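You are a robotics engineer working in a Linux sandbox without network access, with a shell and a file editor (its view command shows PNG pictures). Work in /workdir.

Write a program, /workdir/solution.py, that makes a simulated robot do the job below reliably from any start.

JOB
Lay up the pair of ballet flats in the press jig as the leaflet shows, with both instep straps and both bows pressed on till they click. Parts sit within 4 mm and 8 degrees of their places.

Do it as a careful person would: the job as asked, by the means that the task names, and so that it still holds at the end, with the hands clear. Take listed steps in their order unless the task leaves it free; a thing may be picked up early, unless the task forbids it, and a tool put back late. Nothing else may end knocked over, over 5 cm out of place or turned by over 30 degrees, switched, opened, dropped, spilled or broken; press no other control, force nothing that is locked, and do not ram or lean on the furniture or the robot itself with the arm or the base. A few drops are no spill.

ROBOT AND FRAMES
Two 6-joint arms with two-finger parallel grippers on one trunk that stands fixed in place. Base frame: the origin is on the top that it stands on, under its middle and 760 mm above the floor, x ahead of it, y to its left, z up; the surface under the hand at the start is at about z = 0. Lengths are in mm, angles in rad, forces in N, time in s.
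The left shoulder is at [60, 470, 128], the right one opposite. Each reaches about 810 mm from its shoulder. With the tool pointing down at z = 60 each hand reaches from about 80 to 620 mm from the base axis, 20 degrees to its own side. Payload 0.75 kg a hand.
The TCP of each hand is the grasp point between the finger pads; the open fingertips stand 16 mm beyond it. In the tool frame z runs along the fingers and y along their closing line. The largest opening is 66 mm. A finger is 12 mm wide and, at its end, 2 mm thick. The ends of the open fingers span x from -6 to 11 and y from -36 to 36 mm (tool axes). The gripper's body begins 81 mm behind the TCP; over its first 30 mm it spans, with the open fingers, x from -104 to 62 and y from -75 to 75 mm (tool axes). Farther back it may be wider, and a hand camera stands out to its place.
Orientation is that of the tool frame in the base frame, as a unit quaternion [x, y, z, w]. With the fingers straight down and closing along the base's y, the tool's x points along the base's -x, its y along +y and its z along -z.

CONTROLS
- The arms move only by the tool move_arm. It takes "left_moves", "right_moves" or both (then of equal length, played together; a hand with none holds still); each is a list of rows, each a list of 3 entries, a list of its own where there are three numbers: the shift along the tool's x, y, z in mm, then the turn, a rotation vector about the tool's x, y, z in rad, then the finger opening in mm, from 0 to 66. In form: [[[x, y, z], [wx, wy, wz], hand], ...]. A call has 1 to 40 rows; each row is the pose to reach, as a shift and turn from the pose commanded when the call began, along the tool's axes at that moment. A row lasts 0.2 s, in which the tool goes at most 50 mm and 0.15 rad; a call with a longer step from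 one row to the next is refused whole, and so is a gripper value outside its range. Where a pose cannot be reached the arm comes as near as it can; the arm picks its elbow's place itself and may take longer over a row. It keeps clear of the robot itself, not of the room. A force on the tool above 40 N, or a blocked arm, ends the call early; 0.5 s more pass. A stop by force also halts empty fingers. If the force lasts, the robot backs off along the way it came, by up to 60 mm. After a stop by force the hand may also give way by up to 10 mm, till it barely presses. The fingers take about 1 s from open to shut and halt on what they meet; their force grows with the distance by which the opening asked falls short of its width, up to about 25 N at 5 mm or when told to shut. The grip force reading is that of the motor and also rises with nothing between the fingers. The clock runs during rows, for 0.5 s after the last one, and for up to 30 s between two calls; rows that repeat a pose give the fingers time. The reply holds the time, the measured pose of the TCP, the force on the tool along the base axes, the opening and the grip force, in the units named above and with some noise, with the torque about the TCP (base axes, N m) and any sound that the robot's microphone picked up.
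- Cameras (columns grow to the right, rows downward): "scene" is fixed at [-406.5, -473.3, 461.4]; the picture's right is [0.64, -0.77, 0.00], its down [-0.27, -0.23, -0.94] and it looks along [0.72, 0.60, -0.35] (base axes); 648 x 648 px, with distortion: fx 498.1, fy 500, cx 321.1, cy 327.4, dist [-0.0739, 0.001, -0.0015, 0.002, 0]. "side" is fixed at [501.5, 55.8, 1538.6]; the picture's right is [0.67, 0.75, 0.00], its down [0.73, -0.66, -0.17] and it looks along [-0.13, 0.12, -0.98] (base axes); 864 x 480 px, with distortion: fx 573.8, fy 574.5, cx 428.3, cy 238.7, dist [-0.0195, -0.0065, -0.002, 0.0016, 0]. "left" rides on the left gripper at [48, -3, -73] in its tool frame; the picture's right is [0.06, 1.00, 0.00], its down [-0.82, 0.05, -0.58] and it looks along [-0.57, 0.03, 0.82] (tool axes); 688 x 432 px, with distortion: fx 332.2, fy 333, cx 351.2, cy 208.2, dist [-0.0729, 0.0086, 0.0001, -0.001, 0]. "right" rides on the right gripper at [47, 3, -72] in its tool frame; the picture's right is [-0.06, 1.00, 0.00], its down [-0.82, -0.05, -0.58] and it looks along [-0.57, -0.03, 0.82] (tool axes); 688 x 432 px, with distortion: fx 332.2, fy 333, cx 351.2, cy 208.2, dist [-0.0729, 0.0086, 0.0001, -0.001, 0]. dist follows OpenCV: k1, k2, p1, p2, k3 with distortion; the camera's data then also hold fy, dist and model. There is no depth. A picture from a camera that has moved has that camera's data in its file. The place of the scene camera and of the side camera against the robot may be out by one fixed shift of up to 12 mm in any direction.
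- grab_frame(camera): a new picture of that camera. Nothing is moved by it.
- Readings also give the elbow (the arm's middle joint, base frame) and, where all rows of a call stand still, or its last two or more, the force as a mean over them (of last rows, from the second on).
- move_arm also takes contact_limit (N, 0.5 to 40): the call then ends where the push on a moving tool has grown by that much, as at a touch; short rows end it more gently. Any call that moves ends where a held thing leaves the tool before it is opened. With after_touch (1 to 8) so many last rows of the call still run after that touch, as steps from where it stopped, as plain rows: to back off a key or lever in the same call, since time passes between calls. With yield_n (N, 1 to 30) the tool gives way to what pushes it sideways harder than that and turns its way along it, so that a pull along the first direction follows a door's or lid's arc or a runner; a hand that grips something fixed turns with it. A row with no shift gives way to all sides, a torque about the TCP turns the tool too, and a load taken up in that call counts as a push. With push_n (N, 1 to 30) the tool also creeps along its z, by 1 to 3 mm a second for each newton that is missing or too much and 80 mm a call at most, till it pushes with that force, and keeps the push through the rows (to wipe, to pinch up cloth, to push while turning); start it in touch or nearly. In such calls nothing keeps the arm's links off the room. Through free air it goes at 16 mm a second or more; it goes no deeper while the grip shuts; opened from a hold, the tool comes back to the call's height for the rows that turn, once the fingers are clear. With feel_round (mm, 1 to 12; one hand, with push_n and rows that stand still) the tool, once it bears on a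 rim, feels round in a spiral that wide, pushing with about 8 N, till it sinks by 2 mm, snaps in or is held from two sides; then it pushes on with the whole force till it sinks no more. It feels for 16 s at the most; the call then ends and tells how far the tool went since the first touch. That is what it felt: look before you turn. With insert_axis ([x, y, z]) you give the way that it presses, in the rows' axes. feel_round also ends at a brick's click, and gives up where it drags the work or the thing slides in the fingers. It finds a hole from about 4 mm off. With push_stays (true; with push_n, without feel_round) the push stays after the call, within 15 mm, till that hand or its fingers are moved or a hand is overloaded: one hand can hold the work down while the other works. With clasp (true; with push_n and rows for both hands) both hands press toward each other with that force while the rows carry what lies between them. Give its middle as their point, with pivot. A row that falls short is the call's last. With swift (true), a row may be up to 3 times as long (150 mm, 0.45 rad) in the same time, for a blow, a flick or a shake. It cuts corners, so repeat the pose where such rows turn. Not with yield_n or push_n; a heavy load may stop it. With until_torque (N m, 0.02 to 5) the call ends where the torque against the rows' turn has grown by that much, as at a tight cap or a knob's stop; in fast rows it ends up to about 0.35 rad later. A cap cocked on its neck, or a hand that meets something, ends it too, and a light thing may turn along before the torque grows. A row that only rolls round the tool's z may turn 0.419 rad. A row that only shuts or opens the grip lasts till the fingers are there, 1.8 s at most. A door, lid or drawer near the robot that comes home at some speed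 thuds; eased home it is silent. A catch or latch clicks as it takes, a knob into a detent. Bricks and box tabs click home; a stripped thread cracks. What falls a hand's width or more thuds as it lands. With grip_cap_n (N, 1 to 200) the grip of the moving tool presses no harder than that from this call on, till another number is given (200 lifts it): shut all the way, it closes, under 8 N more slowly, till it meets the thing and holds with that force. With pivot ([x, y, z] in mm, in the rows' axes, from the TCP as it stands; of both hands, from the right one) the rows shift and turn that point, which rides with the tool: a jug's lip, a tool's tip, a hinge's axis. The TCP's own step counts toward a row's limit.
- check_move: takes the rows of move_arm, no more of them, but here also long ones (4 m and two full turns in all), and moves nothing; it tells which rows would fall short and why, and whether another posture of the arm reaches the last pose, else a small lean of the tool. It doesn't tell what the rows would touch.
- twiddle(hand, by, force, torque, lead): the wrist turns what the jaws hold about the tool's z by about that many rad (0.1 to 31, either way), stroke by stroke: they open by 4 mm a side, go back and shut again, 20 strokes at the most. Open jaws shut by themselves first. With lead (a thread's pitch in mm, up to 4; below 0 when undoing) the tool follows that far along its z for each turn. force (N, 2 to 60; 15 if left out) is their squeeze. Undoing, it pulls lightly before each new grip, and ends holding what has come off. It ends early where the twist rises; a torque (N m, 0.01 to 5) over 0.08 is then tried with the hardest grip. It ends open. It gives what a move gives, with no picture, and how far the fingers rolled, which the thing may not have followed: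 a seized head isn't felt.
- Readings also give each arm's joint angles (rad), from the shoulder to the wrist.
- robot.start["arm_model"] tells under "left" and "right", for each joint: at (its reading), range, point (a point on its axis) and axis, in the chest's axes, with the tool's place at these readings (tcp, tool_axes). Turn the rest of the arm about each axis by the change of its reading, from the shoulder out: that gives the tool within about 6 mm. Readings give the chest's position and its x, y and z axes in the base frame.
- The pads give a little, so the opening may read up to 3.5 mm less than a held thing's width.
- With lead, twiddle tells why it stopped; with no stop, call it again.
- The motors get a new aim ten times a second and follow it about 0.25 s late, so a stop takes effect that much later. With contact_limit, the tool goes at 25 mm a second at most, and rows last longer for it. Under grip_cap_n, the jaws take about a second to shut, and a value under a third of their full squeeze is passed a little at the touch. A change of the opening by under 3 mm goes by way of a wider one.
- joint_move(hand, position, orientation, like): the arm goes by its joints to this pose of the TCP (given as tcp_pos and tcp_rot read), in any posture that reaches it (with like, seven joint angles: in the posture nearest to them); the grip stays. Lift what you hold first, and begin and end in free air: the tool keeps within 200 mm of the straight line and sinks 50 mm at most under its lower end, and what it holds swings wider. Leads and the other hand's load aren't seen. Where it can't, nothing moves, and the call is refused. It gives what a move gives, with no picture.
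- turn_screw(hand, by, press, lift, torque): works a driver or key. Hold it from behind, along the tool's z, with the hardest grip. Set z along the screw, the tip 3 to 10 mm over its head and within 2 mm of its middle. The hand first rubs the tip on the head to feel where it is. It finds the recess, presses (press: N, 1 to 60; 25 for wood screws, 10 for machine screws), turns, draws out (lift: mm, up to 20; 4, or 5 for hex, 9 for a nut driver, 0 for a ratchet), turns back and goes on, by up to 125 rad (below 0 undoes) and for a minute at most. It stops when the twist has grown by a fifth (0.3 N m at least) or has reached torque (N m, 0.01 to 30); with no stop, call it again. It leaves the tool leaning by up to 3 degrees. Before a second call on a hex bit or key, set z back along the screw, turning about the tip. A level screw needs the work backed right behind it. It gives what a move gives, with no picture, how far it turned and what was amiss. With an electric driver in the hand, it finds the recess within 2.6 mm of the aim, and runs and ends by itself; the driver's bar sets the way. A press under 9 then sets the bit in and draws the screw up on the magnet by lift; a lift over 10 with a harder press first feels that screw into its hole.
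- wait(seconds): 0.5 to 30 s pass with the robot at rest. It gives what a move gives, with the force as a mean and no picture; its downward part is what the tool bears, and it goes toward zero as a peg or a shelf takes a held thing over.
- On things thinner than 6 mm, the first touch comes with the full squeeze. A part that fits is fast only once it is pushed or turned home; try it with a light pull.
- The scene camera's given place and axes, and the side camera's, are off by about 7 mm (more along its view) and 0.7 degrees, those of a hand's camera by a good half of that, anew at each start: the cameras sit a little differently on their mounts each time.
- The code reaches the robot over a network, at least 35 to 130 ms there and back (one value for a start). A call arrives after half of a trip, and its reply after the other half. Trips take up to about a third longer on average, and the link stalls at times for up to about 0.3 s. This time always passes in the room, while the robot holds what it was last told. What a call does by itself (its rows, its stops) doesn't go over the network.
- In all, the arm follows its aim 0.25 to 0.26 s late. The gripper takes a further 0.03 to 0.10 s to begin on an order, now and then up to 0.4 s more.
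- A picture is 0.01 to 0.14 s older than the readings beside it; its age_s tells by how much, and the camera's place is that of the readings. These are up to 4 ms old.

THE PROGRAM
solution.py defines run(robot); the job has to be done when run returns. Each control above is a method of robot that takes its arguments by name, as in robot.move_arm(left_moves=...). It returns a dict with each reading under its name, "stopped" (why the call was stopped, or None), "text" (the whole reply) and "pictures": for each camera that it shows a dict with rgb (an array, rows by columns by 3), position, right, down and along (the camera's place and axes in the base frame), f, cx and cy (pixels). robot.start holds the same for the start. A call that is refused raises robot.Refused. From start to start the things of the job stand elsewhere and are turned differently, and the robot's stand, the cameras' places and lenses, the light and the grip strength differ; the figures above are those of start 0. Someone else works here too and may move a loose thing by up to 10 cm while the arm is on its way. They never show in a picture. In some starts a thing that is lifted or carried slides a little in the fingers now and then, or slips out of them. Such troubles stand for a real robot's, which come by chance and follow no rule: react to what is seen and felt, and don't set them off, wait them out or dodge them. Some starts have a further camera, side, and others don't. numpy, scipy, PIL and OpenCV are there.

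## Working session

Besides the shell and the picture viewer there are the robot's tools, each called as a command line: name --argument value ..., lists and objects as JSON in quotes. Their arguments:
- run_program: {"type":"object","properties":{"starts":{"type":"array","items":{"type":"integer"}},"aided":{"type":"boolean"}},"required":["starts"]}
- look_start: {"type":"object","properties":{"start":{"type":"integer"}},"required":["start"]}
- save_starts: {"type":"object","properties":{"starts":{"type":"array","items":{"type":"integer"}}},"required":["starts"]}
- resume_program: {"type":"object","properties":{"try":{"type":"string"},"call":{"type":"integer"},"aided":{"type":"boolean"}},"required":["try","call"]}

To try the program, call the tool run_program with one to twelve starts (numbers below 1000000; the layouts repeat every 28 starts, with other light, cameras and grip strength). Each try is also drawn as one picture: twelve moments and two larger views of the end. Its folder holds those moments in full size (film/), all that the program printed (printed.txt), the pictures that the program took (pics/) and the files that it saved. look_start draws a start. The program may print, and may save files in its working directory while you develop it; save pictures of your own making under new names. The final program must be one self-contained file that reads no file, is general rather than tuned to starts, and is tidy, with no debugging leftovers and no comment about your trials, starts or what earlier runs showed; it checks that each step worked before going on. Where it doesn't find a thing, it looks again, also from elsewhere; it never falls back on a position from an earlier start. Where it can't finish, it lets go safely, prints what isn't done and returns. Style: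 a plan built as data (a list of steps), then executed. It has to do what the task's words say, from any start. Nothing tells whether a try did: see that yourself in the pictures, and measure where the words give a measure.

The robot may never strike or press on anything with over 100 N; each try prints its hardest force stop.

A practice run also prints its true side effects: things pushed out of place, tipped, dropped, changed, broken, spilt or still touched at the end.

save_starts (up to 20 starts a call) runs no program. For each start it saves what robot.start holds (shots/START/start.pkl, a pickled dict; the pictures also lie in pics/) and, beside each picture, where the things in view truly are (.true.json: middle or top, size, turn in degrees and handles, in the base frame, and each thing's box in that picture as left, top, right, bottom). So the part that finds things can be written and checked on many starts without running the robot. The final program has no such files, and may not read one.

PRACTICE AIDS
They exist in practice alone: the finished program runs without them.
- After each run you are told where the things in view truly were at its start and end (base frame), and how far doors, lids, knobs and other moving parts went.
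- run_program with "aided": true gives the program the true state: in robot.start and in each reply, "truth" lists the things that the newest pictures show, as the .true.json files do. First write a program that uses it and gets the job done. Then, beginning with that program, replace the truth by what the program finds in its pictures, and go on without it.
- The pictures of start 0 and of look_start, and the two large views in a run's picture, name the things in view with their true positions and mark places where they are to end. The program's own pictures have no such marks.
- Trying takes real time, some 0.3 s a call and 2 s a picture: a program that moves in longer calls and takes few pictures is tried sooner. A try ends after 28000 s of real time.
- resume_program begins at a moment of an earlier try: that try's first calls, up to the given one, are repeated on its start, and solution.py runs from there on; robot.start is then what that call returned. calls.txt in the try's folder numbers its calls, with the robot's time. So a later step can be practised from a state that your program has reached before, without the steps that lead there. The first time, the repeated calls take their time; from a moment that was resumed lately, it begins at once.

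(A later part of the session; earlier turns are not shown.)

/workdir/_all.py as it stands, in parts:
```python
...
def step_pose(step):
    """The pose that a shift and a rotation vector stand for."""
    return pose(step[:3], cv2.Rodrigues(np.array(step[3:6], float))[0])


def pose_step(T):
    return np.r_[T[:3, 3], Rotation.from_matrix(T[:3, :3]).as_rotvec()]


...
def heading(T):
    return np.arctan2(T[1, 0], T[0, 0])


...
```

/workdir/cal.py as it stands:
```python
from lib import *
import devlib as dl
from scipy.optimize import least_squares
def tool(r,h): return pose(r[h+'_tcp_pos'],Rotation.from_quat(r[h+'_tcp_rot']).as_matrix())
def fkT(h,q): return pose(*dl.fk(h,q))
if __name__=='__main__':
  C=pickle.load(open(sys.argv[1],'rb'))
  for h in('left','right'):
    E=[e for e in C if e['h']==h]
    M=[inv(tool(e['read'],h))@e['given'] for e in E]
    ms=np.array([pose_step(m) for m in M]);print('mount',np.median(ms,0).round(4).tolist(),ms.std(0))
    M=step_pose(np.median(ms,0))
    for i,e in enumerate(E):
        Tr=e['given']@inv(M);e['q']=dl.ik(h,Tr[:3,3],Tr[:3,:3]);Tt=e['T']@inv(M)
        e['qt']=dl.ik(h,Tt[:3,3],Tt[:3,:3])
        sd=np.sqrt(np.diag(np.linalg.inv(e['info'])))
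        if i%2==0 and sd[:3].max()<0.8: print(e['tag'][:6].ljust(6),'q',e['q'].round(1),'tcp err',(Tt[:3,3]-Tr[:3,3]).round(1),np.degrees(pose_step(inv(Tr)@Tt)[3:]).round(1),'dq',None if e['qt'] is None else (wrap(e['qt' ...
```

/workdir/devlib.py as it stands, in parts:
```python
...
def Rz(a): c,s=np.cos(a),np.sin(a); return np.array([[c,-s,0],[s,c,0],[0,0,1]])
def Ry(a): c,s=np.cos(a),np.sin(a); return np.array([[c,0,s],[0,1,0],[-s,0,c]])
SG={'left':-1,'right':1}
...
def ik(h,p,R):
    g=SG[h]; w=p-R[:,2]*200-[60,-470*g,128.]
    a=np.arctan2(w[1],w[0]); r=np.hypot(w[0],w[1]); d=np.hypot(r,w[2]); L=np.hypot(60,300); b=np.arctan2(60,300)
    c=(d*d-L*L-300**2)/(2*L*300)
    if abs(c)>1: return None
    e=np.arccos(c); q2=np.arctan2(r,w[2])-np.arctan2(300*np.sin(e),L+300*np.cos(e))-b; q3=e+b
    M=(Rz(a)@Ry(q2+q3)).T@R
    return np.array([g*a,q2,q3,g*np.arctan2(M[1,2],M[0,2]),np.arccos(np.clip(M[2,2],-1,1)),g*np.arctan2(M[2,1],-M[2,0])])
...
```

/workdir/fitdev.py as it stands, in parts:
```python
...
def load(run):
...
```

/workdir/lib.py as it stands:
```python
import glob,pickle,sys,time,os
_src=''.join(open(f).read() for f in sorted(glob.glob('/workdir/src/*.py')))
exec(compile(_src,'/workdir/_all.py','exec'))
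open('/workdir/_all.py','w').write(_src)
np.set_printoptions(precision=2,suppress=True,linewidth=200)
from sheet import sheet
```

```bash
cd /workdir && cat f2.py; python3 -c "
from lib import *
S,P,C,prior=pickle.load(open('fit2.pkl','rb'))
for k,v in P.items(): print(k,np.round(v,2).tolist())
for k,v in S.items(): print(k,v[1][:3,3],np.degrees(heading(v[1])))
"; python3 cal.py cal27.pkl; cat runs/006_start27/printed.txt | head -20
```

```text
from fitdev import *
L=load('006_start27');S,P,Ts,prior=pickle.load(open('fit1.pkl','rb'))
for e,T in zip(L,Ts): e['T']=T
P['sole'][2]=1.2
free={k:None for k in P if k!='peg'}
free['plate']=[0,1,2];free['tray']=[0,1,2];free['sole']=[0,1,3,4]
for reach in (8,6,5,4,4,3,3,3): adjust(L,S,P,free,reach,['jig','tray0','tray1'],prior,verbose=reach==3)
for k in P: print(k,P[k].ravel())
for n in S: print(n,pose_step(inv(prior[n][1])@S[n][1])[[0,1,5]]*[1,1,57.3],S[n][1][:2,3])
o=smooth(last(P),8);print(o.min(0),o.max(0))
pickle.dump((S,P,[e['T'] for e in L],prior),open('fit2.pkl','wb'))
pickle.dump([dict(h=e['cam'],T=e['T'],given=e['P'].given_pose,read=e['read'],info=e['info'],tag=e['tag']) for e in L],open('cal27.pkl','wb'))
plate [226.87, 197.87, 10.29, -1.47]
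pad [124.59, 55.69, 17.4, 25.69, 51.96]
rim [51.7, 47.91, 4.07, -73.37, 51.98, 4.39, 13.68]
heel [49.62, 45.56, 2.92, 7.72]
peg [-7.0, 10.0, 3.0]
lastoff [-0.15, 1.1, 1.45, 1.33, 1.67, 1.69, 1.78, 0.76, -0.28, -0.62, -0.15, 0.71, -0.09, -0.64, -1.11, -1.42, -1.16, -0.89, -1.2, -2.31, -1.61, -0.8]
sole [3.67, 12.38, 1.2, 6.63, 3.2]
holes [-78.98, -61.01, 3.51]
slot [55.75, 13.49, -18.93, -0.29]
bed [43.92, 35.97, 3.79, 41.11, -0.41]
insole [2.68, 30.54, 24.72, 4.34, -67.41]
shank [53.96, 11.44, 0.8]
cushion [41.85, 33.61, 3.87, 3.36, 0.48]
gel [28.89, 23.11, 4.98, 5.73, 0.9]
tray [189.39, 134.74, 5.09, 0.05, -0.01]
strap [11.75, 27.41, 10.41, 29.39, 2.47, 2.03]
stud [3.5, 5.24]
wing [5.65, 3.46, 15.65, 8.24, 18.13, 5.31, -1.2, 9.25, 2.12, 0.98]
knot [5.0, 6.26, 9.42]
top [[3.51, 0.44], [3.28, 0.37], [2.53, -0.05], [1.42, -0.69], [0.67, -1.5], [0.05, -1.64], [-0.53, -1.43], [-1.14, -1.62], [-1.39, -2.07], [-0.87, -1.49], [0.94, -0.32], [1.12, 0.11], [0.52, -0.03], [-0.63, -1.26], [-1.07, -1.68], [-1.62, -1.18], [-1.72, -0.09], [-1.11, 0.06], [0.06, 0.01], [1.3, 0.39], [2.59, 0.35], [3.46, 0.35]]
mid [[0.09, 2.7], [-0.68, 3.65], [-1.46, 5.33], [-2.11, 7.03], [-2.43, 8.3], [-1.9, 8.37], [-1.89, 6.61], [-1.66, 4.38], [-0.99, 2.44], [-0.17, 1.06], [0.36, 0.24], [0.21, -0.13], [0.24, -0.14], [-0.06, 0.22], [0.18, 0.94], [0.6, 1.98], [0.56, 3.17], [0.09, 4.2], [-0.17, 4.43], [0.04, 4.11], [0.25, 3.36], [0.38, 2.66]]
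ledge [-12.03, 13.52, 30.04, -26.62, 15.44, 18.34]
button [50.91, -2.24, 31.36, 5.32]
piping [1.03]
upscale [-0.35]
heel0 [453.06 271.88   0.  ] -99.92120298933342
sole1 [299.03 211.75   0.  ] 175.4400492809902
shank2 [364.92 423.13  15.  ] 5.013091915011796
cushion3 [291.91 416.89  15.  ] 5.017628700501115
insole4 [306.93 338.1   15.  ] 5.193792054066276
gel5 [230.1  411.12  15.  ] 5.003127697247611
upper6 [163.22  47.01   0.  ] -100.01524564850601
heel7 [ 496.05 -280.92    0.  ] 84.99563079230515
-sole8 [ 280.   -240.85    0.  ] 8.221756187400551
shank9 [ 228.   -434.91   15.  ] 4.0279321256715
cushion10 [ 301.02 -429.14   15.  ] 4.021628323252895
-insole11 [ 276.99 -351.3    15.  ] 4.138806797308905
gel12 [ 362.98 -424.13   15.  ] 4.001690116665991
-upper13 [ 137.17 -139.33    0.  ] 1.9906406178949465
strap14 [517.05 379.84   0.  ] 163.93763072792805
bow15 [580.98 301.04   0.  ] -17.00982579264578
jig [321.82  -0.14   0.  ] 0.011402133618839233
tray0 [308.57 375.46   0.  ] 5.053759635176616
tray1 [ 284.58 -387.85    0.  ] 4.4484347906565
mount [48.365, -2.801, -72.4036, -0.4905, -0.4608, 1.46] [0.5 0.6 0.2 0.  0.  0. ]
jig    q [1.1 0.8 0.5 0.2 2.  1.2] tcp err [ 1.7 -9.3 -1.2] [ 0.9 -3.  -3.1] dq [ 20.  25. -49. -44. -14.  60.]
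jig    q [ 1.2  0.6  1.2 -0.2  1.3  1.3] tcp err [  0.4 -11.    4.2] [ 1.6 -3.2 -1.5] dq [ 23.   5. -16. -48. -27.  59.]
jig    q [ 1.1  0.3  1.5 -0.1  1.2  0.4] tcp err [ -1.6 -13.9   2.8] [-1.2 -3.3 -1.2] dq [ 35.  11. -18. -53. -33.  76.]
jig    q [ 0.9  0.4  1.6  0.2  1.  -0.7] tcp err [ -5.9 -11.6   2.7] [-2.8 -0.3 -0.7] dq [ 43.  -3.  -3. -54. -34.  83.]
jig    q [ 0.9  0.6  1.1  0.2  1.5 -1.5] tcp err [-8.6 -8.5 -0.3] [-2.1  2.3 -1.9] dq [ 41. -23.  36. -45. -52.  76.]
upper  q [ 1.4  0.5  1.1 -0.1  1.7 -0.4] tcp err [ -7.4 -14.6  -1.2] [-3.4 -1.2 -2.6] dq [ 39.  23. -37. -41. -20.  74.]
upper  q [ 1.1 -0.   2.2  0.7  0.6 -1.2] tcp err [-8.5 -7.4  4.1] [-1.9  0.4 -0. ] dq [ 59. -10.  -8. -90. -42. 133.]
upper  q [1.2 0.4 1.4 0.2 1.5 1. ] tcp err [ 2.2 -9.4 -2.6] [ 0.3 -3.3 -1.9] dq [ 22.  11. -17. -44. -32.  60.]
upper  q [ 1.8  0.3  1.8 -0.8  1.2  2. ] tcp err [-10.1 -15.4   8.5] [ 3.6 -1.4 -1.3] dq [ 26.   5. -27. -39. -16.  44.]
upper  q [1.3 0.2 1.7 0.1 1.1 2.6] tcp err [-2.2 -1.9  1. ] [ 2.9  1.  -0.9] dq [ 26. -19.  26. -47. -46.  63.]
upper  q [ 1.3  0.3  1.6 -0.   1.3 -0.4] tcp err [ -7.2 -14.1   1.5] [-3.2 -1.  -1.4] dq [ 44.  15. -26. -46. -24.  81.]
upper  q [ 1.2  0.4  1.5  0.1  1.4 -2.1] tcp err [-8.8 -4.1  0.4] [-0.4  3.  -1.5] dq [ 40. -18.  22. -41. -40.  73.]
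sole   q [ 0.6  0.1  2.   0.3  1.1 -1.8] tcp err [-6.3 -4.7  0.2] [-1.1  2.7 -0.8] dq [ 47. -25.  23. -45. -38.  80.]
sole   q [ 0.7  0.   2.1  0.2  0.9 -0.9] tcp err [-3.7 -9.7  2.2] [-2.7  0.3 -0.5] dq [ 53. -10.   4. -52. -33.  94.]
sole   q [0.7 0.3 1.6 0.2 1.5 0.6] tcp err [ 5.8 -2.9 -3.1] [-0.5 -2.9 -1.9] dq [ 15.   0.  -1. -34. -37.  49.]
sole   q [ 0.8  0.1  1.9 -0.   1.1  1.9] tcp err [ 3.3 -1.   2. ] [ 2.8 -1.4 -0.9] dq [ 17. -17.  15. -44. -36.  52.]
insole q [ 0.2 -0.2  2.3  0.3  1.1  1.7] tcp err [-0.2  8.  -2. ] [ 2.4 -2.  -0.6] dq [  4. -27.  28. -46. -38.  38.]
insole q [0.4 0.1 1.9 0.1 1.5 0.3] tcp err [ 6.  -0.7 -3.6] [-1.9 -2.8 -1.9] dq [ 23.   1.   1. -43. -37.  57.]
insole q [ 0.7 -0.   2.1 -0.2  1.3 -0.8] tcp err [-1.1 -9.4  0.1] [-3.8 -0.3 -1.4] dq [ 51. -16.  20. -39. -42.  87.]
small  q [ 0.5 -0.2  2.3 -0.2  1.2 -1. ] tcp err [ 0.  -8.2  0.3] [-3.3  0.7 -1.1] dq [ 56. -15.  18. -40. -30.  89.]
small  q [-0.6  0.   2.4  0.7  1.3 -2.5] tcp err [-12.5  -0.2  -3. ] [ 1.5  3.2 -1.7] dq [ 12. -42.  32. -52. -24.  57.]
small  q [ 0.4 -0.6  2.7 -0.3  0.7  0.6] tcp err [ 4.5 -5.   7.8] [ 0.5 -2.7 -0.2] dq [ 37. -20.  -4. -46. -12.  68.]
small  q [ 0.8  0.1  2.1 -0.5  1.4  2.5] tcp err [ 3.7 -2.2  4.1] [ 4.1  0.4 -1.8] dq [ 25. -28.  21. -43. -27.  56.]
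heel   q [ 0.6  0.2  1.9 -0.3  0.7  0.8] tcp err [  2.6 -10.2   6. ] [ 0.7 -3.   0.2] dq [ 28.  -9.   4. -54. -33.  65.]
heel   q [ 0.1  0.4  1.9  0.9  1.  -2. ] tcp err [-9.6 -3.1 -2.3] [-0.3  2.8 -1.1] dq [ 29. -33.  38. -39. -45.  58.]
strap  q [0.1 0.5 1.4 0.2 1.3 1.4] tcp err [ 3.3  7.8 -2.1] [-0.1 -0.7 -2.7] dq [-12.  10. -11. -13.   2.  39.]
strap  q [ 0.5  0.6  1.4 -0.7  1.4  2.1] tcp err [ 3.  -3.8  5.2] [ 4.9 -2.6 -1.3] dq [ 27. -28.  55. -80. -56.  77.]
strap  q [ 0.2  0.1  2.2  0.3  0.3 -0.3] tcp err [-0.3 -7.7  7.8] [-0.4 -2.1  0.4] dq [ 27. -22.  14. -52. -34.  66.]
strap  q [-0.1  0.6  1.3  0.6  1.5 -2.1] tcp err [-9.8 -4.2 -5.2] [-0.9  2.4 -0.9] dq [ 16. -51.  92. -20. -78.   6.]
mount [48.1515, 2.481, -73.5203, -0.4709, -0.4973, 1.5744] [0.4 0.5 0.2 0.  0.  0. ]
jig    q [1.1 0.8 0.5 0.2 1.9 1.1] tcp err [ 6.2 -2.4  4.3] [ 0.1  1.9 -2.7] dq [ -23.   63. -130.   36.   86.  -44.]
jig    q [ 1.2  0.6  1.2 -0.2  1.3  1.3] tcp err [ 4.3 -3.6  1.6] [ 0.6  1.8 -1.6] dq [-21.   7. -20.  28.  30. -56.]
jig    q [ 1.1  0.3  1.5 -0.1  1.2  0.4] tcp err [ 1.2 -2.5  1.8] [-1.3  1.6 -1.3] dq [-19.   3. -14.  37.  27. -55.]
jig    q [ 0.9  0.4  1.6  0.2  1.  -0.7] tcp err [-0.3 -3.   3.8] [-2.4 -0.4 -0.8] dq [-20.  -0. -11.  44.  37. -55.]
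rupper q [1.2 0.1 1.8 0.2 1.4 1.1] tcp err [ 4.7 -1.2  4.4] [-0.1  2.1 -1.5] dq [-30.   9. -19.  28.  33. -57.]
rupper q [ 1.3 -0.   2.  -0.   1.2 -0.2] tcp err [-1.3 -3.1  3.4] [-2.5  0.7 -1.1] dq [-22.  -1. -10.  42.  34. -57.]
rsole  q [ 0.9  0.1  1.9 -0.2  1.3 -0.6] tcp err [-2.3 -0.8  2.8] [-3.2 -0.1 -1.6] dq [-21.   9. -22.  43.  40. -59.]
rsole  q [ 1.1 -0.1  2.3 -0.4  0.9  1.3] tcp err [ 2.4 -5.   2.5] [ 0.6  1.7 -0.8] dq [-32.  -5. -12.  41.  23. -74.]
rinsol q [ 0.1 -0.3  2.3  0.3  1.2  1.6] tcp err [ 4.6 -0.8  3.8] [ 1.1  1.2 -1.2] dq [-24.  24. -30.  21.  31. -50.]
rinsol q [ 0.6 -0.6  2.6 -0.3  0.9  0.8] tcp err [ 0.4 -1.   1.5] [-0.4  1.8 -0.9] dq [-37.   9. -18.  46.  18. -80.]
unreachable [380.1  14.3 150. ]
```

```bash
cd /workdir && python3 sheet.py 004_start0 "[0,1,2,3,4,5]" 2 1.2; cat sheet.py; ls start0 start0/pics shots/0 shots/0/pics; python3 -c "
import pickle
s=pickle.load(open('shots/0/start.pkl','rb'))
print(s.keys()); print(s['arm_model']); print(s['text'])"
```

```text
import pickle,sys,cv2,numpy as np
def sheet(ims,cols,path,scale=1):
    ims=[cv2.resize(i,None,fx=scale,fy=scale,interpolation=cv2.INTER_AREA if scale<1 else cv2.INTER_CUBIC) for i in ims]
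    H=max(i.shape[0] for i in ims);W=max(i.shape[1] for i in ims)
    ims=[cv2.copyMakeBorder(i,0,H-i.shape[0],0,W-i.shape[1],0) for i in ims]
    while len(ims)%cols: ims.append(ims[0]*0)
    cv2.imwrite(path,np.vstack([np.hstack(ims[i:i+cols]) for i in range(0,len(ims),cols)]))
if __name__=='__main__':
    L=pickle.load(open(f'runs/{sys.argv[1]}/log.pkl','rb'))['log']
    idx=eval(sys.argv[2]);ims=[]
    for i in idx:
        im=cv2.rotate(np.ascontiguousarray(L[i]['pic']['rgb'][...,::-1]),cv2.ROTATE_180)
        cv2.putText(im,f"{i} {L[i]['tag']}",(5,20),0,0.6,(0,255,255),2);ims.append(im)
    sheet(ims,int(sys.argv[3]) if len(sys.argv)>3 else 2,'v/a.png',float(sys.argv[4]) if len(sys.argv)>4 else 1)
shots/0:
pics
start.pkl

shots/0/pics:
000_left.json
000_left.png
000_left.true.json
000_right.json
000_right.png
000_right.true.json
000_scene.json
000_scene.png
000_scene.true.json
000_side.json
000_side.png
000_side.true.json

start0:
pics

start0/pics:
000_left.json
000_left.png
000_right.json
000_right.png
000_scene.json
000_scene.png
000_side.json
000_side.png
dict_keys(['stopped', 'text', 'clock', 'left_tcp_pos', 'left_tcp_rot', 'left_wrist_force', 'left_moment', 'left_gripper_width', 'left_gripper_force', 'left_joint angles', 'left_elbow', 'right_tcp_pos', 'right_tcp_rot', 'right_wrist_force', 'right_moment', 'right_gripper_width', 'right_gripper_force', 'right_joint angles', 'right_elbow', 'chest position', 'chest axes', 'pictures', 'arm_model'])
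{'left': {'at': [0.65014, -0.11345, 0.0, 1.50133, -0.00052, 1.76802, 0.64804], 'range': [[-3.05433, 3.05433], [-1.81514, 1.22173], [0.0, 0.0], [0.03491, 3.10669], [-3.05433, 3.05433], [-1.8326, 2.19911], [-3.05433, 3.05433]], 'point': [[60.0, 470.0, -48.0], [60.0, 470.0, 0.0], [60.0, 470.0, 0.0], [80.1, 454.7, 304.8], [236.6, 335.7, 341.2], [314.9, 276.1, 359.4], [313.7, 277.1, 254.6]], 'axis': [[0.0, 0.0, -1.0], [0.6053, 0.796, 0.0], [0.0, 0.0, 0.0], [0.6053, 0.796, 0.0], [-0.7827, 0.5953, -0.1818], [0.6053, 0.796, 0.0006], [0.0112, -0.0092, 0.9999]], 'slides': [False, False, False, False, False, False, False], 'tcp': [312.7, 278.0, 159.6], 'tool_axes': [[-0.9999, 0.0012, 0.0104], [0.0013, 1.0, 0.0092], [-0.0104, 0.0092, -0.9999]]}, 'right': {'at': [1.12417, 0.84107, 0.0, 0.27629, 0.00175, 2.04221, 1.12015], 'range': [[-3.05433, 3.05433], [-1.81514, 1.22173], [0.0, 0.0], [0.03491, 3.10669], [-3.05433, 3.05433], [-1.8326, 2.19911], [-3.05433, 3.05433]], 'point': [[60.0, -470.0, -48.0], [60.0, -470.0, 0.0], [60.0, -470.0, 0.0], [173.7, -232.5, 155.7], [251.4, -70.4, 243.3], [290.2, 10.7, 287.1], [289.2, 9.1, 182.4]], 'axis': [[0.0, 0.0, 1.0], [-0.9019, 0.4319, 0.0], [0.0, 0.0, 0.0], [-0.9019, 0.4319, 0.0], [0.3882, 0.8108, 0.4381], [-0.9023, 0.4311, 0.0016], [-0.0092, -0.0154, -0.9998]], 'slides': [False, False, False, False, False, False, False], 'tcp': [288.4, 7.6, 87.4], 'tool_axes': [[-1.0, -0.004, 0.0084], [-0.0041, 0.9999, -0.0154], [-0.0084, -0.0154, -0.9998]]}}
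clock: 0.0
left_tcp_pos: [313.1, 278.0, 287.6]
left_tcp_rot: [0.001, 1.0, 0.004, -0.005]
left_wrist_force: [-0.1, -0.3, -0.2]
left_moment: [-0.01, -0.01, 0.04]
left_gripper_width: 65.8
left_gripper_force: 0.2
left_joint angles: [0.651, -0.113, 0.0, 1.501, 0.0, 1.768, 0.648]
left_elbow: [81.3, 455.4, 433.4]
right_tcp_pos: [288.4, 7.6, 215.4]
right_tcp_rot: [-0.002, 1.0, -0.008, -0.004]
right_wrist_force: [0.5, -0.4, 0.5]
right_moment: [0.02, -0.01, -0.01]
right_gripper_width: 66.1
right_gripper_force: 0.1
right_joint angles: [1.124, 0.841, 0.0, 0.276, 0.002, 2.042, 1.121]
right_elbow: [173.2, -233.5, 284.2]
chest position: [0.1, -0.0, 128.0]
chest axes: [[1.0, -0.0002, 0.0], [0.0002, 1.0, 0.0], [0.0, 0.0, 1.0]]
```

View /workdir/v/a.png

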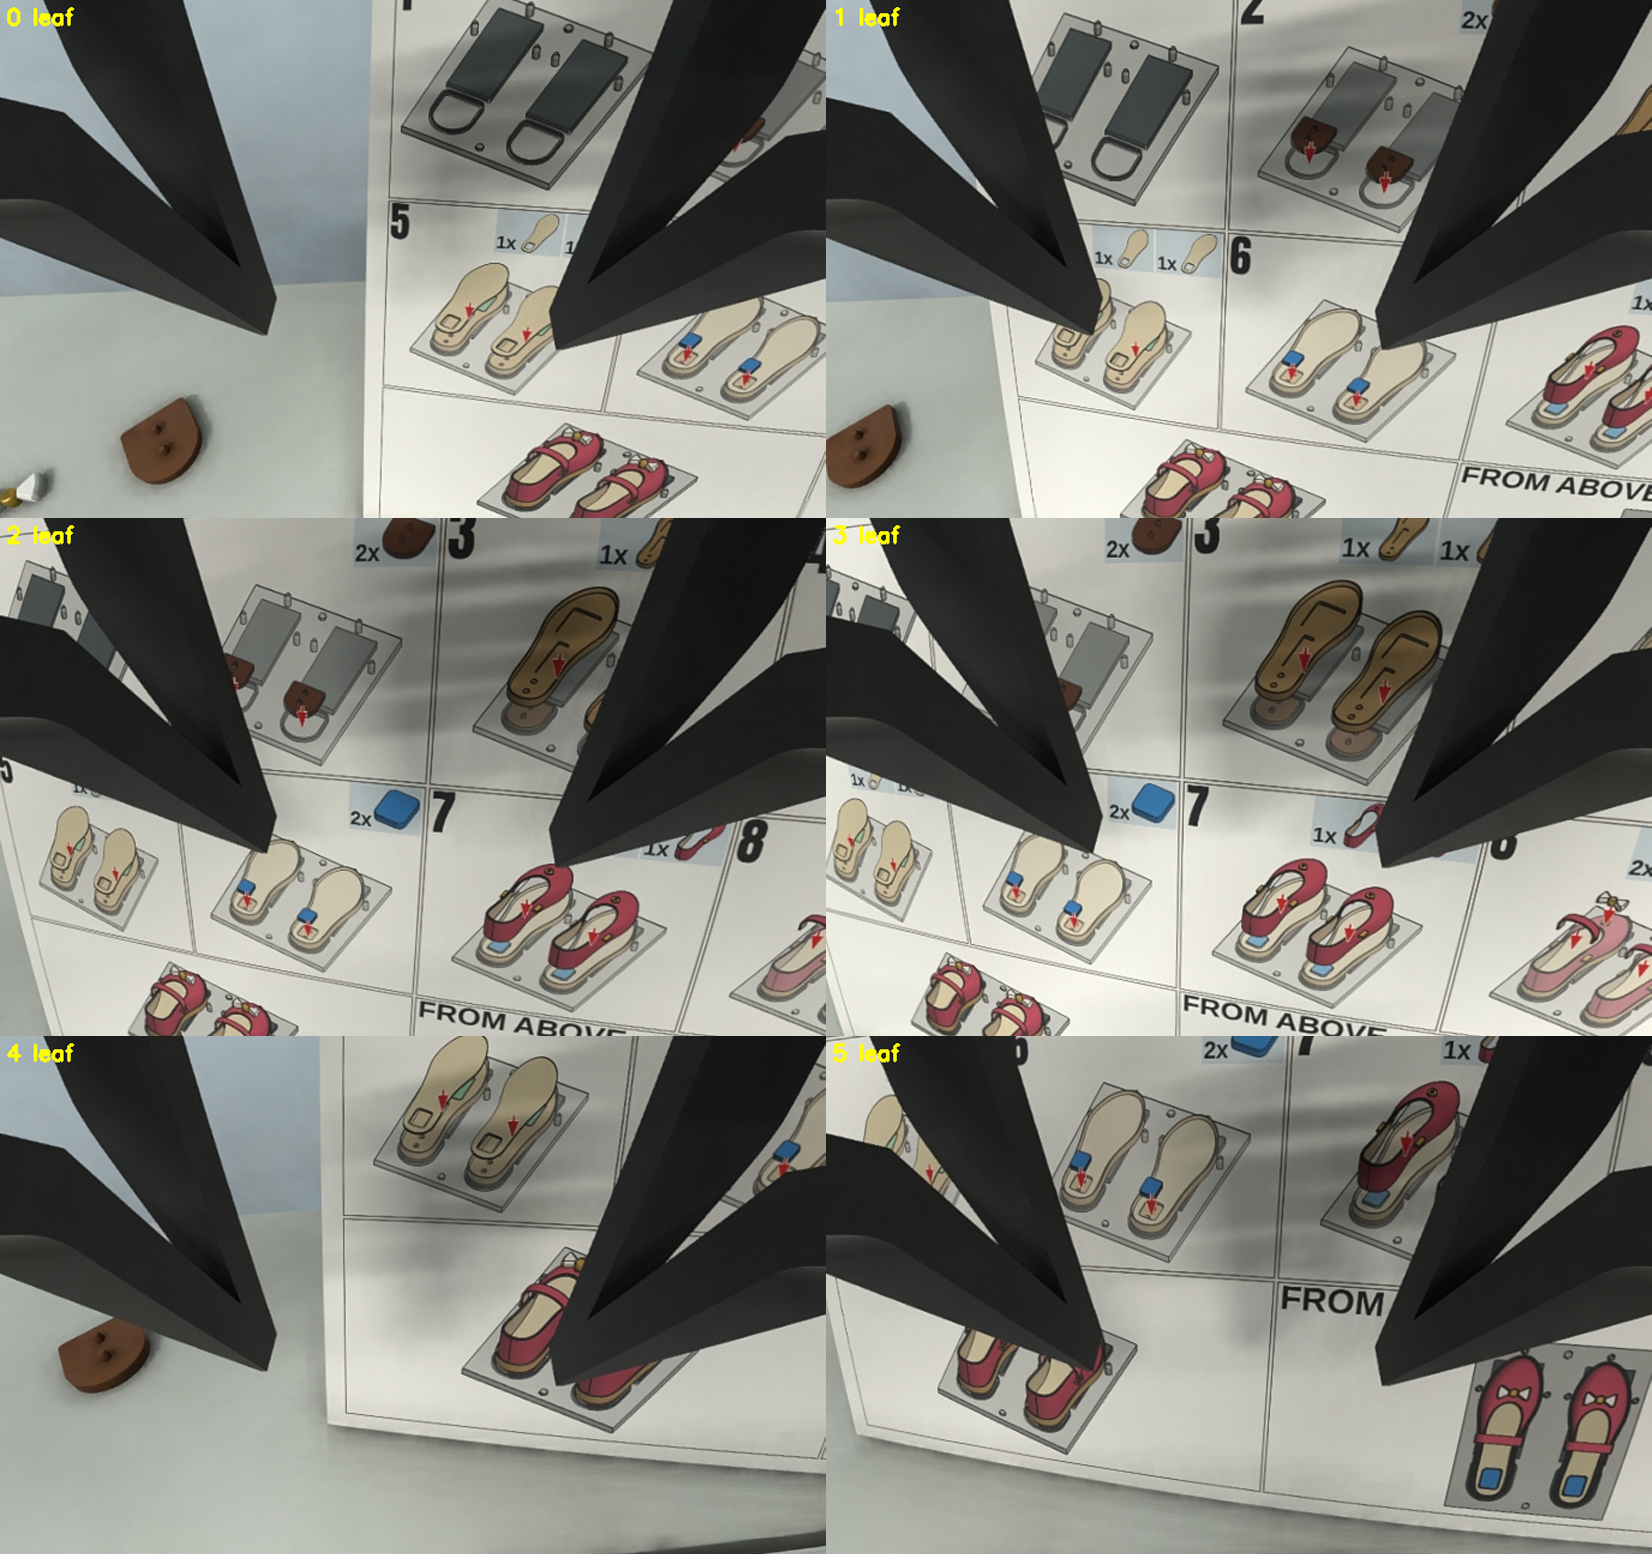

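View /workdir/start0/pics/000_scene.png

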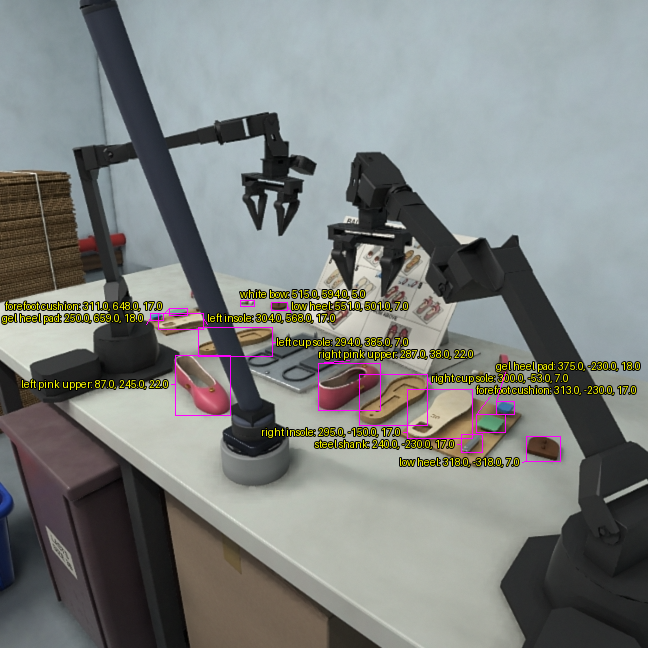

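```bash
cd /workdir && python3 sheet.py 006_start27 "[2,5,12,16,24,28,33,39,46,52,55,59]" 3 0.9
```

```text
(no output)
```

View /workdir/v/a.png

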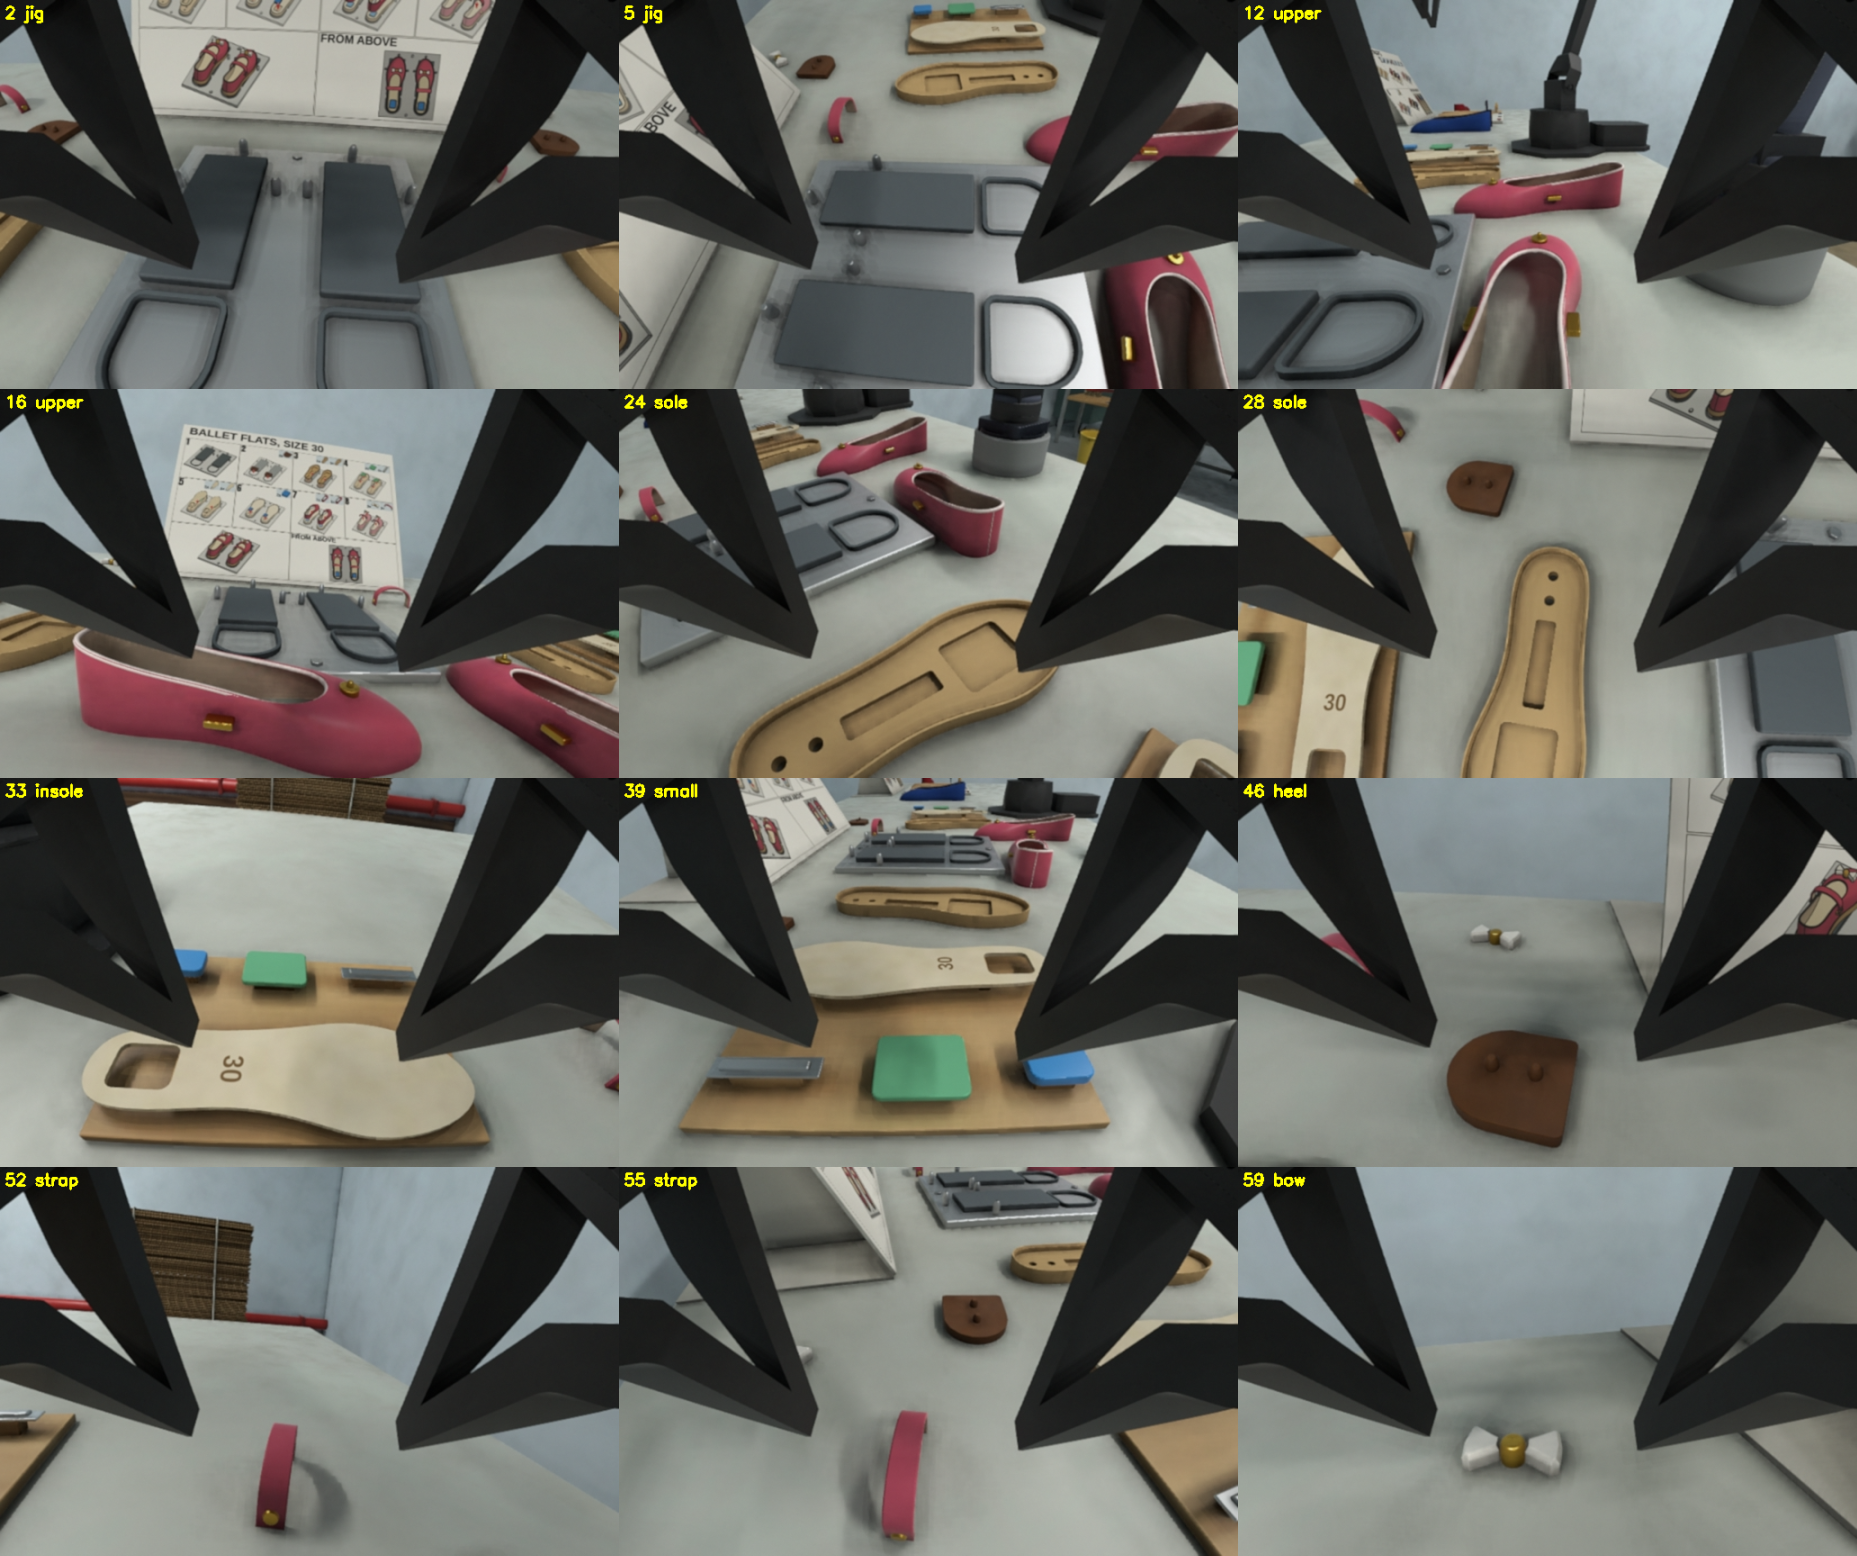

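```bash
cd /workdir && cat > cal2.py <<'EOF'
from cal import *
C=pickle.load(open('cal27.pkl','rb'))
LG=pickle.load(open('runs/006_start27/log.pkl','rb'))
def chain(h,q):
    g=dl.SG[h];S=np.array([60,-470*g,128.])
    R1=dl.Rz(g*q[0]);R2=R1@dl.Ry(q[1]);E=S+R2@[60,0,300];R3=R2@dl.Ry(q[2]);W=E+R3[:,2]*300;R4=R3@dl.Rz(g*q[3]);R5=R4@dl.Ry(q[4]);R6=R5@dl.Rz(g*q[5])
    ax=np.array([[0,0,g],R1[:,1],R1[:,1],g*R3[:,2],R4[:,1],g*R5[:,2]]);pt=np.array([S,S,E,W,W,W])
    return ax,pt,R6,E,W,S
def grav(h,q):
    ax,pt,R,E,W,S=chain(h,q)
    ms=[(0.8,(S+E)/2,2),(0.7,(E+W)/2,4),(0.7,W+R[:,2]*90,6),(0.1,W+R@[60,0,120],6)]
    t=np.zeros(6)
    for m,c,n in ms:
        for j in range(n if n>2 else 2): t[j]+=ax[j]@np.cross((c-pt[j])/1000,[0,0,-9.81*m])
    return t
for h in('left','right'):
    E=[e for e in C if e['h']==h]
    M=step_pose(np.median([pose_step(inv(tool(e['read'],h))@e['given']) for e in E],0))
    prev=None
    for e in E:
        Tr=e['given']@inv(M);e['q']=dl.ik(h,Tr[:3,3],Tr[:3,:3]);e['qr']=np.array(e['read'][h+'_joint angles'])[dl.JI];e['g']=grav(h,e['q'])
        e['dir']=np.zeros(6) if prev is None else np.sign(e['q']-prev);prev=e['q']
        cov=np.linalg.inv(e['info']+np.eye(6)*1e-4)*1.0+np.diag([.25,.25,.25,.002,.002,.002])**2
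        e['W']=np.linalg.cholesky(np.linalg.inv(cov)).T;e['sd']=np.sqrt(np.diag(cov))
    E=[e for e in E if e['sd'][:3].max()<1.0]
    print(h,len(E),'q vs reading',np.std([e['q']-e['qr'] for e in E],0)*1000)
    def model(x,e,use):
        dq=x[:6]/1000
        if 'sag' in use: dq=dq+x[12:18]/1000*e['g']
        if 'lash' in use: dq=dq+x[18:24]/1000*e['dir']
        if 'glash' in use: dq=dq+x[30:36]/1000*np.tanh(e['g']/0.05)
        if 'scale' in use: dq=dq+x[36:42]/1000*(e['q']-[.7,.2,1.6,0,1.3,0])
        B=step_pose(x[24:30]*[1,1,1,.001,.001,.001]) if 'base' in use else np.eye(4)
        return B@fkT(h,e['q']+dq)@M@step_pose(x[6:12]*[1,1,1,.001,.001,.001])
    for use in ([],['sag'],['lash'],['glash'],['base'],['scale'],['sag','lash'],['sag','lash','base','glash','scale']):
        f=lambda x:np.concatenate([e['W']@pose_step(inv(e['T'])@model(x,e,use)) for e in E]+[x/np.r_[[60]*6,[4]*3,[10]*3,[20]*6,[10]*6,[5]*6,[10]*6,[10]*6]])
        r=least_squares(f,np.zeros(42),loss='soft_l1');x=r.x
        res=np.array([np.r_[(model(x,e,use)@inv(M))[:3,3]-(e['T']@inv(M))[:3,3],np.degrees(pose_step(inv(e['T'])@model(x,e,use))[3:])] for e in E])
        print(use,'cost %.0f'%r.cost,'rms',res.std(0),'mad',np.median(np.abs(res),0));print('   off',x[:6].round(),'mount',x[6:12].round(1),*[(k,x[s:s+6].round(1)) for k,s in (('sag',12),('lash',18),('base',24),('glash',30),('scale',36)) if k in use])
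EOF
python3 cal2.py
```

```text
left 59 q vs reading [1.3 2.2 4.6 1.4 3.1 1.8]
[] cost 1125 rms [1.4 3.1 1.2 0.5 0.4 0.4] mad [1.1 2.2 0.8 0.1 0.1 0.2]
   off [ 31.  -9.  20. -46. -46.  66.] mount [-2.8  6.3  0.9 -1.7  0.8 -0.1]
['sag'] cost 1039 rms [1.2 3.2 0.8 0.5 0.4 0.4] mad [0.9 2.2 0.4 0.1 0.1 0.2]
   off [ 31. -22.  51. -45. -44.  66.] mount [-2.5  5.8  1.5 -1.1  1.3  0.1] ('sag', array([  0. ,   1.9, -10.2,   6.6,   1.7,   0.9]))
['lash'] cost 1101 rms [1.3 3.1 1.1 0.5 0.4 0.4] mad [1.2 2.1 0.8 0.1 0.1 0.2]
   off [ 31.  -8.  21. -46. -48.  66.] mount [-2.7  6.7  0.3 -1.6  1.  -0. ] ('lash', array([-0.8, -0.6, -1.7, -0.6,  0.4,  1. ]))
['glash'] cost 1113 rms [1.3 3.1 1.2 0.5 0.4 0.4] mad [1.3 2.3 0.8 0.1 0.1 0.2]
   off [ 31.  -8.  19. -46. -47.  66.] mount [-2.7  6.4  0.7 -1.6  0.9 -0.1] ('glash', array([ 0. , -0.2,  0.5, -0. , -2.5,  7.1]))
['base'] cost 285 rms [0.5 0.5 0.7 0.4 0.4 0.2] mad [0.2 0.2 0.2 0.1 0.1 0.1]
   off [ 17.   2.  -1. -47. -37.  52.] mount [-2.2  5.8  2.2  0.  -0.7 -1.2] ('base', array([-7.6, -1.4,  0.5, -1.5, -0.2,  1.9]))
['scale'] cost 1005 rms [1.5 2.6 0.8 0.5 0.4 0.4] mad [1.2 1.9 0.4 0.1 0.2 0.2]
   off [ 29. -12.  17. -45. -42.  64.] mount [-2.7  5.8  1.7 -1.1  1.3  0.2] ('scale', array([ 5.6, 14.2,  5.8, -2.3, -1.3,  1.1]))
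['sag', 'lash'] cost 1026 rms [1.2 3.2 0.8 0.5 0.4 0.4] mad [0.8 2.2 0.4 0.1 0.1 0.2]
   off [ 31. -21.  52. -45. -46.  66.] mount [-2.6  6.2  0.9 -1.3  1.1  0.1] ('sag', array([  0. ,   1.9, -10.3,   2.2,   1.7,   0.9])) ('lash', array([-0.4, -1.1, -1.3, -0.7,  0.1,  1. ]))
['sag', 'lash', 'base', 'glash', 'scale'] cost 277 rms [0.5 0.5 0.7 0.4 0.4 0.2] mad [0.2 0.2 0.2 0.1 0.  0. ]
   off [ 17.   0.  -1. -47. -37.  52.] mount [-2.2  6.   1.9  0.4 -0.7 -1.1] ('sag', array([ 0. ,  0.4, -0.3, -5.6, -1.8,  0.5])) ('lash', array([-0.2,  0.2,  0.3, -0.1,  0.4, -0.2])) ('base', array([-7.8, -1.3, -0.1, -1.3,  0.2,  1.9])) ('glash', array([-0. ,  0. , -0. ,  0.5,  0.1,  2.5])) ('scale', array([-0.6, -0.8,  0.8,  1.1,  0.9,  0.2]))
right 20 q vs reading [2.1 1.6 2.5 1.7 1.9 2.8]
[] cost 193 rms [1.6 1.  0.7 0.1 0.2 0.1] mad [1.2 0.7 0.4 0.1 0.1 0.1]
   off [-21.   6.  -2.  33.  22. -53.] mount [ 1.6  4.5 -2.3 -6.3  6.4  1.9]
['sag'] cost 183 rms [1.4 1.  0.4 0.2 0.2 0.2] mad [1.2 0.6 0.3 0.1 0.1 0.1]
   off [-21.  14. -18.  33.  20. -52.] mount [ 1.6  4.8 -3.  -7.   6.7  2.1] ('sag', array([  0. ,  -1. ,   5.2, -15.4,  -8.6,   0.1]))
['lash'] cost 187 rms [1.6 0.9 0.9 0.1 0.2 0.1] mad [1.1 0.7 0.4 0.1 0.1 0.1]
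   off [-22.   6.  -4.  33.  24. -53.] mount [ 2.   4.1 -1.8 -6.1  6.2  1.8] ('lash', array([0. , 2. , 2.5, 0.7, 1.3, 0.1]))
['glash'] cost 190 rms [1.6 1.  0.7 0.1 0.2 0.2] mad [1.  0.7 0.4 0.1 0.1 0.1]
   off [-21.   6.  -1.  33.  21. -52.] mount [ 1.7  4.7 -2.6 -6.3  6.6  2. ] ('glash', array([ 0. ,  0.2, -0. , -1.2, -1.3,  1.7]))
['base'] cost 53 rms [0.4 0.4 0.4 0.2 0.1 0.1] mad [0.1 0.2 0.2 0.1 0.1 0. ]
   off [-11.   6.   3.  35.  21. -41.] mount [ 2.1  4.  -2.3 -6.6  6.1  1.9] ('base', array([ 5.4, -1.5,  1.6,  3.7, -2. ,  1.6]))
['scale'] cost 176 rms [1.6 0.9 0.5 0.2 0.2 0.2] mad [0.9 0.6 0.3 0.1 0.1 0.1]
   off [-19.   9.   0.  32.  18. -52.] mount [ 1.5  5.1 -3.6 -6.4  7.1  2.3] ('scale', array([-4.1, -5.5, -0.7,  8.9,  5.3,  0. ]))
['sag', 'lash'] cost 177 rms [1.4 1.  0.5 0.2 0.2 0.2] mad [1.1 0.6 0.3 0.1 0.1 0.1]
   off [-21.  14. -21.  33.  21. -53.] mount [ 1.8  4.6 -2.8 -7.   6.8  2. ] ('sag', array([ -0. ,  -1.1,   5.7, -14.4, -12.4,   0. ])) ('lash', array([-0.4,  1.4,  1.5, -0.1,  0.2, -0.1]))
['sag', 'lash', 'base', 'glash', 'scale'] cost 47 rms [0.3 0.4 0.3 0.1 0.1 0.1] mad [0.1 0.1 0.2 0.1 0.1 0. ]
   off [-10.   4.  -8.  34.  19. -41.] mount [ 2.1  3.9 -2.3 -6.3  6.3  2. ] ('sag', array([ 0. ,  0.7,  3.4,  2.7, -6.4,  0.2])) ('lash', array([ 0.1,  0.2,  0. ,  0.5, -0.1,  0.1])) ('base', array([ 5.2, -1.8,  2.2,  3.7, -2. ,  1.6])) ('glash', array([-0. ,  0.1, -0.2,  0.5,  0.5,  1.1])) ('scale', array([-0.7, -4.4,  1.5,  3.2,  2.4,  0.2]))
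```

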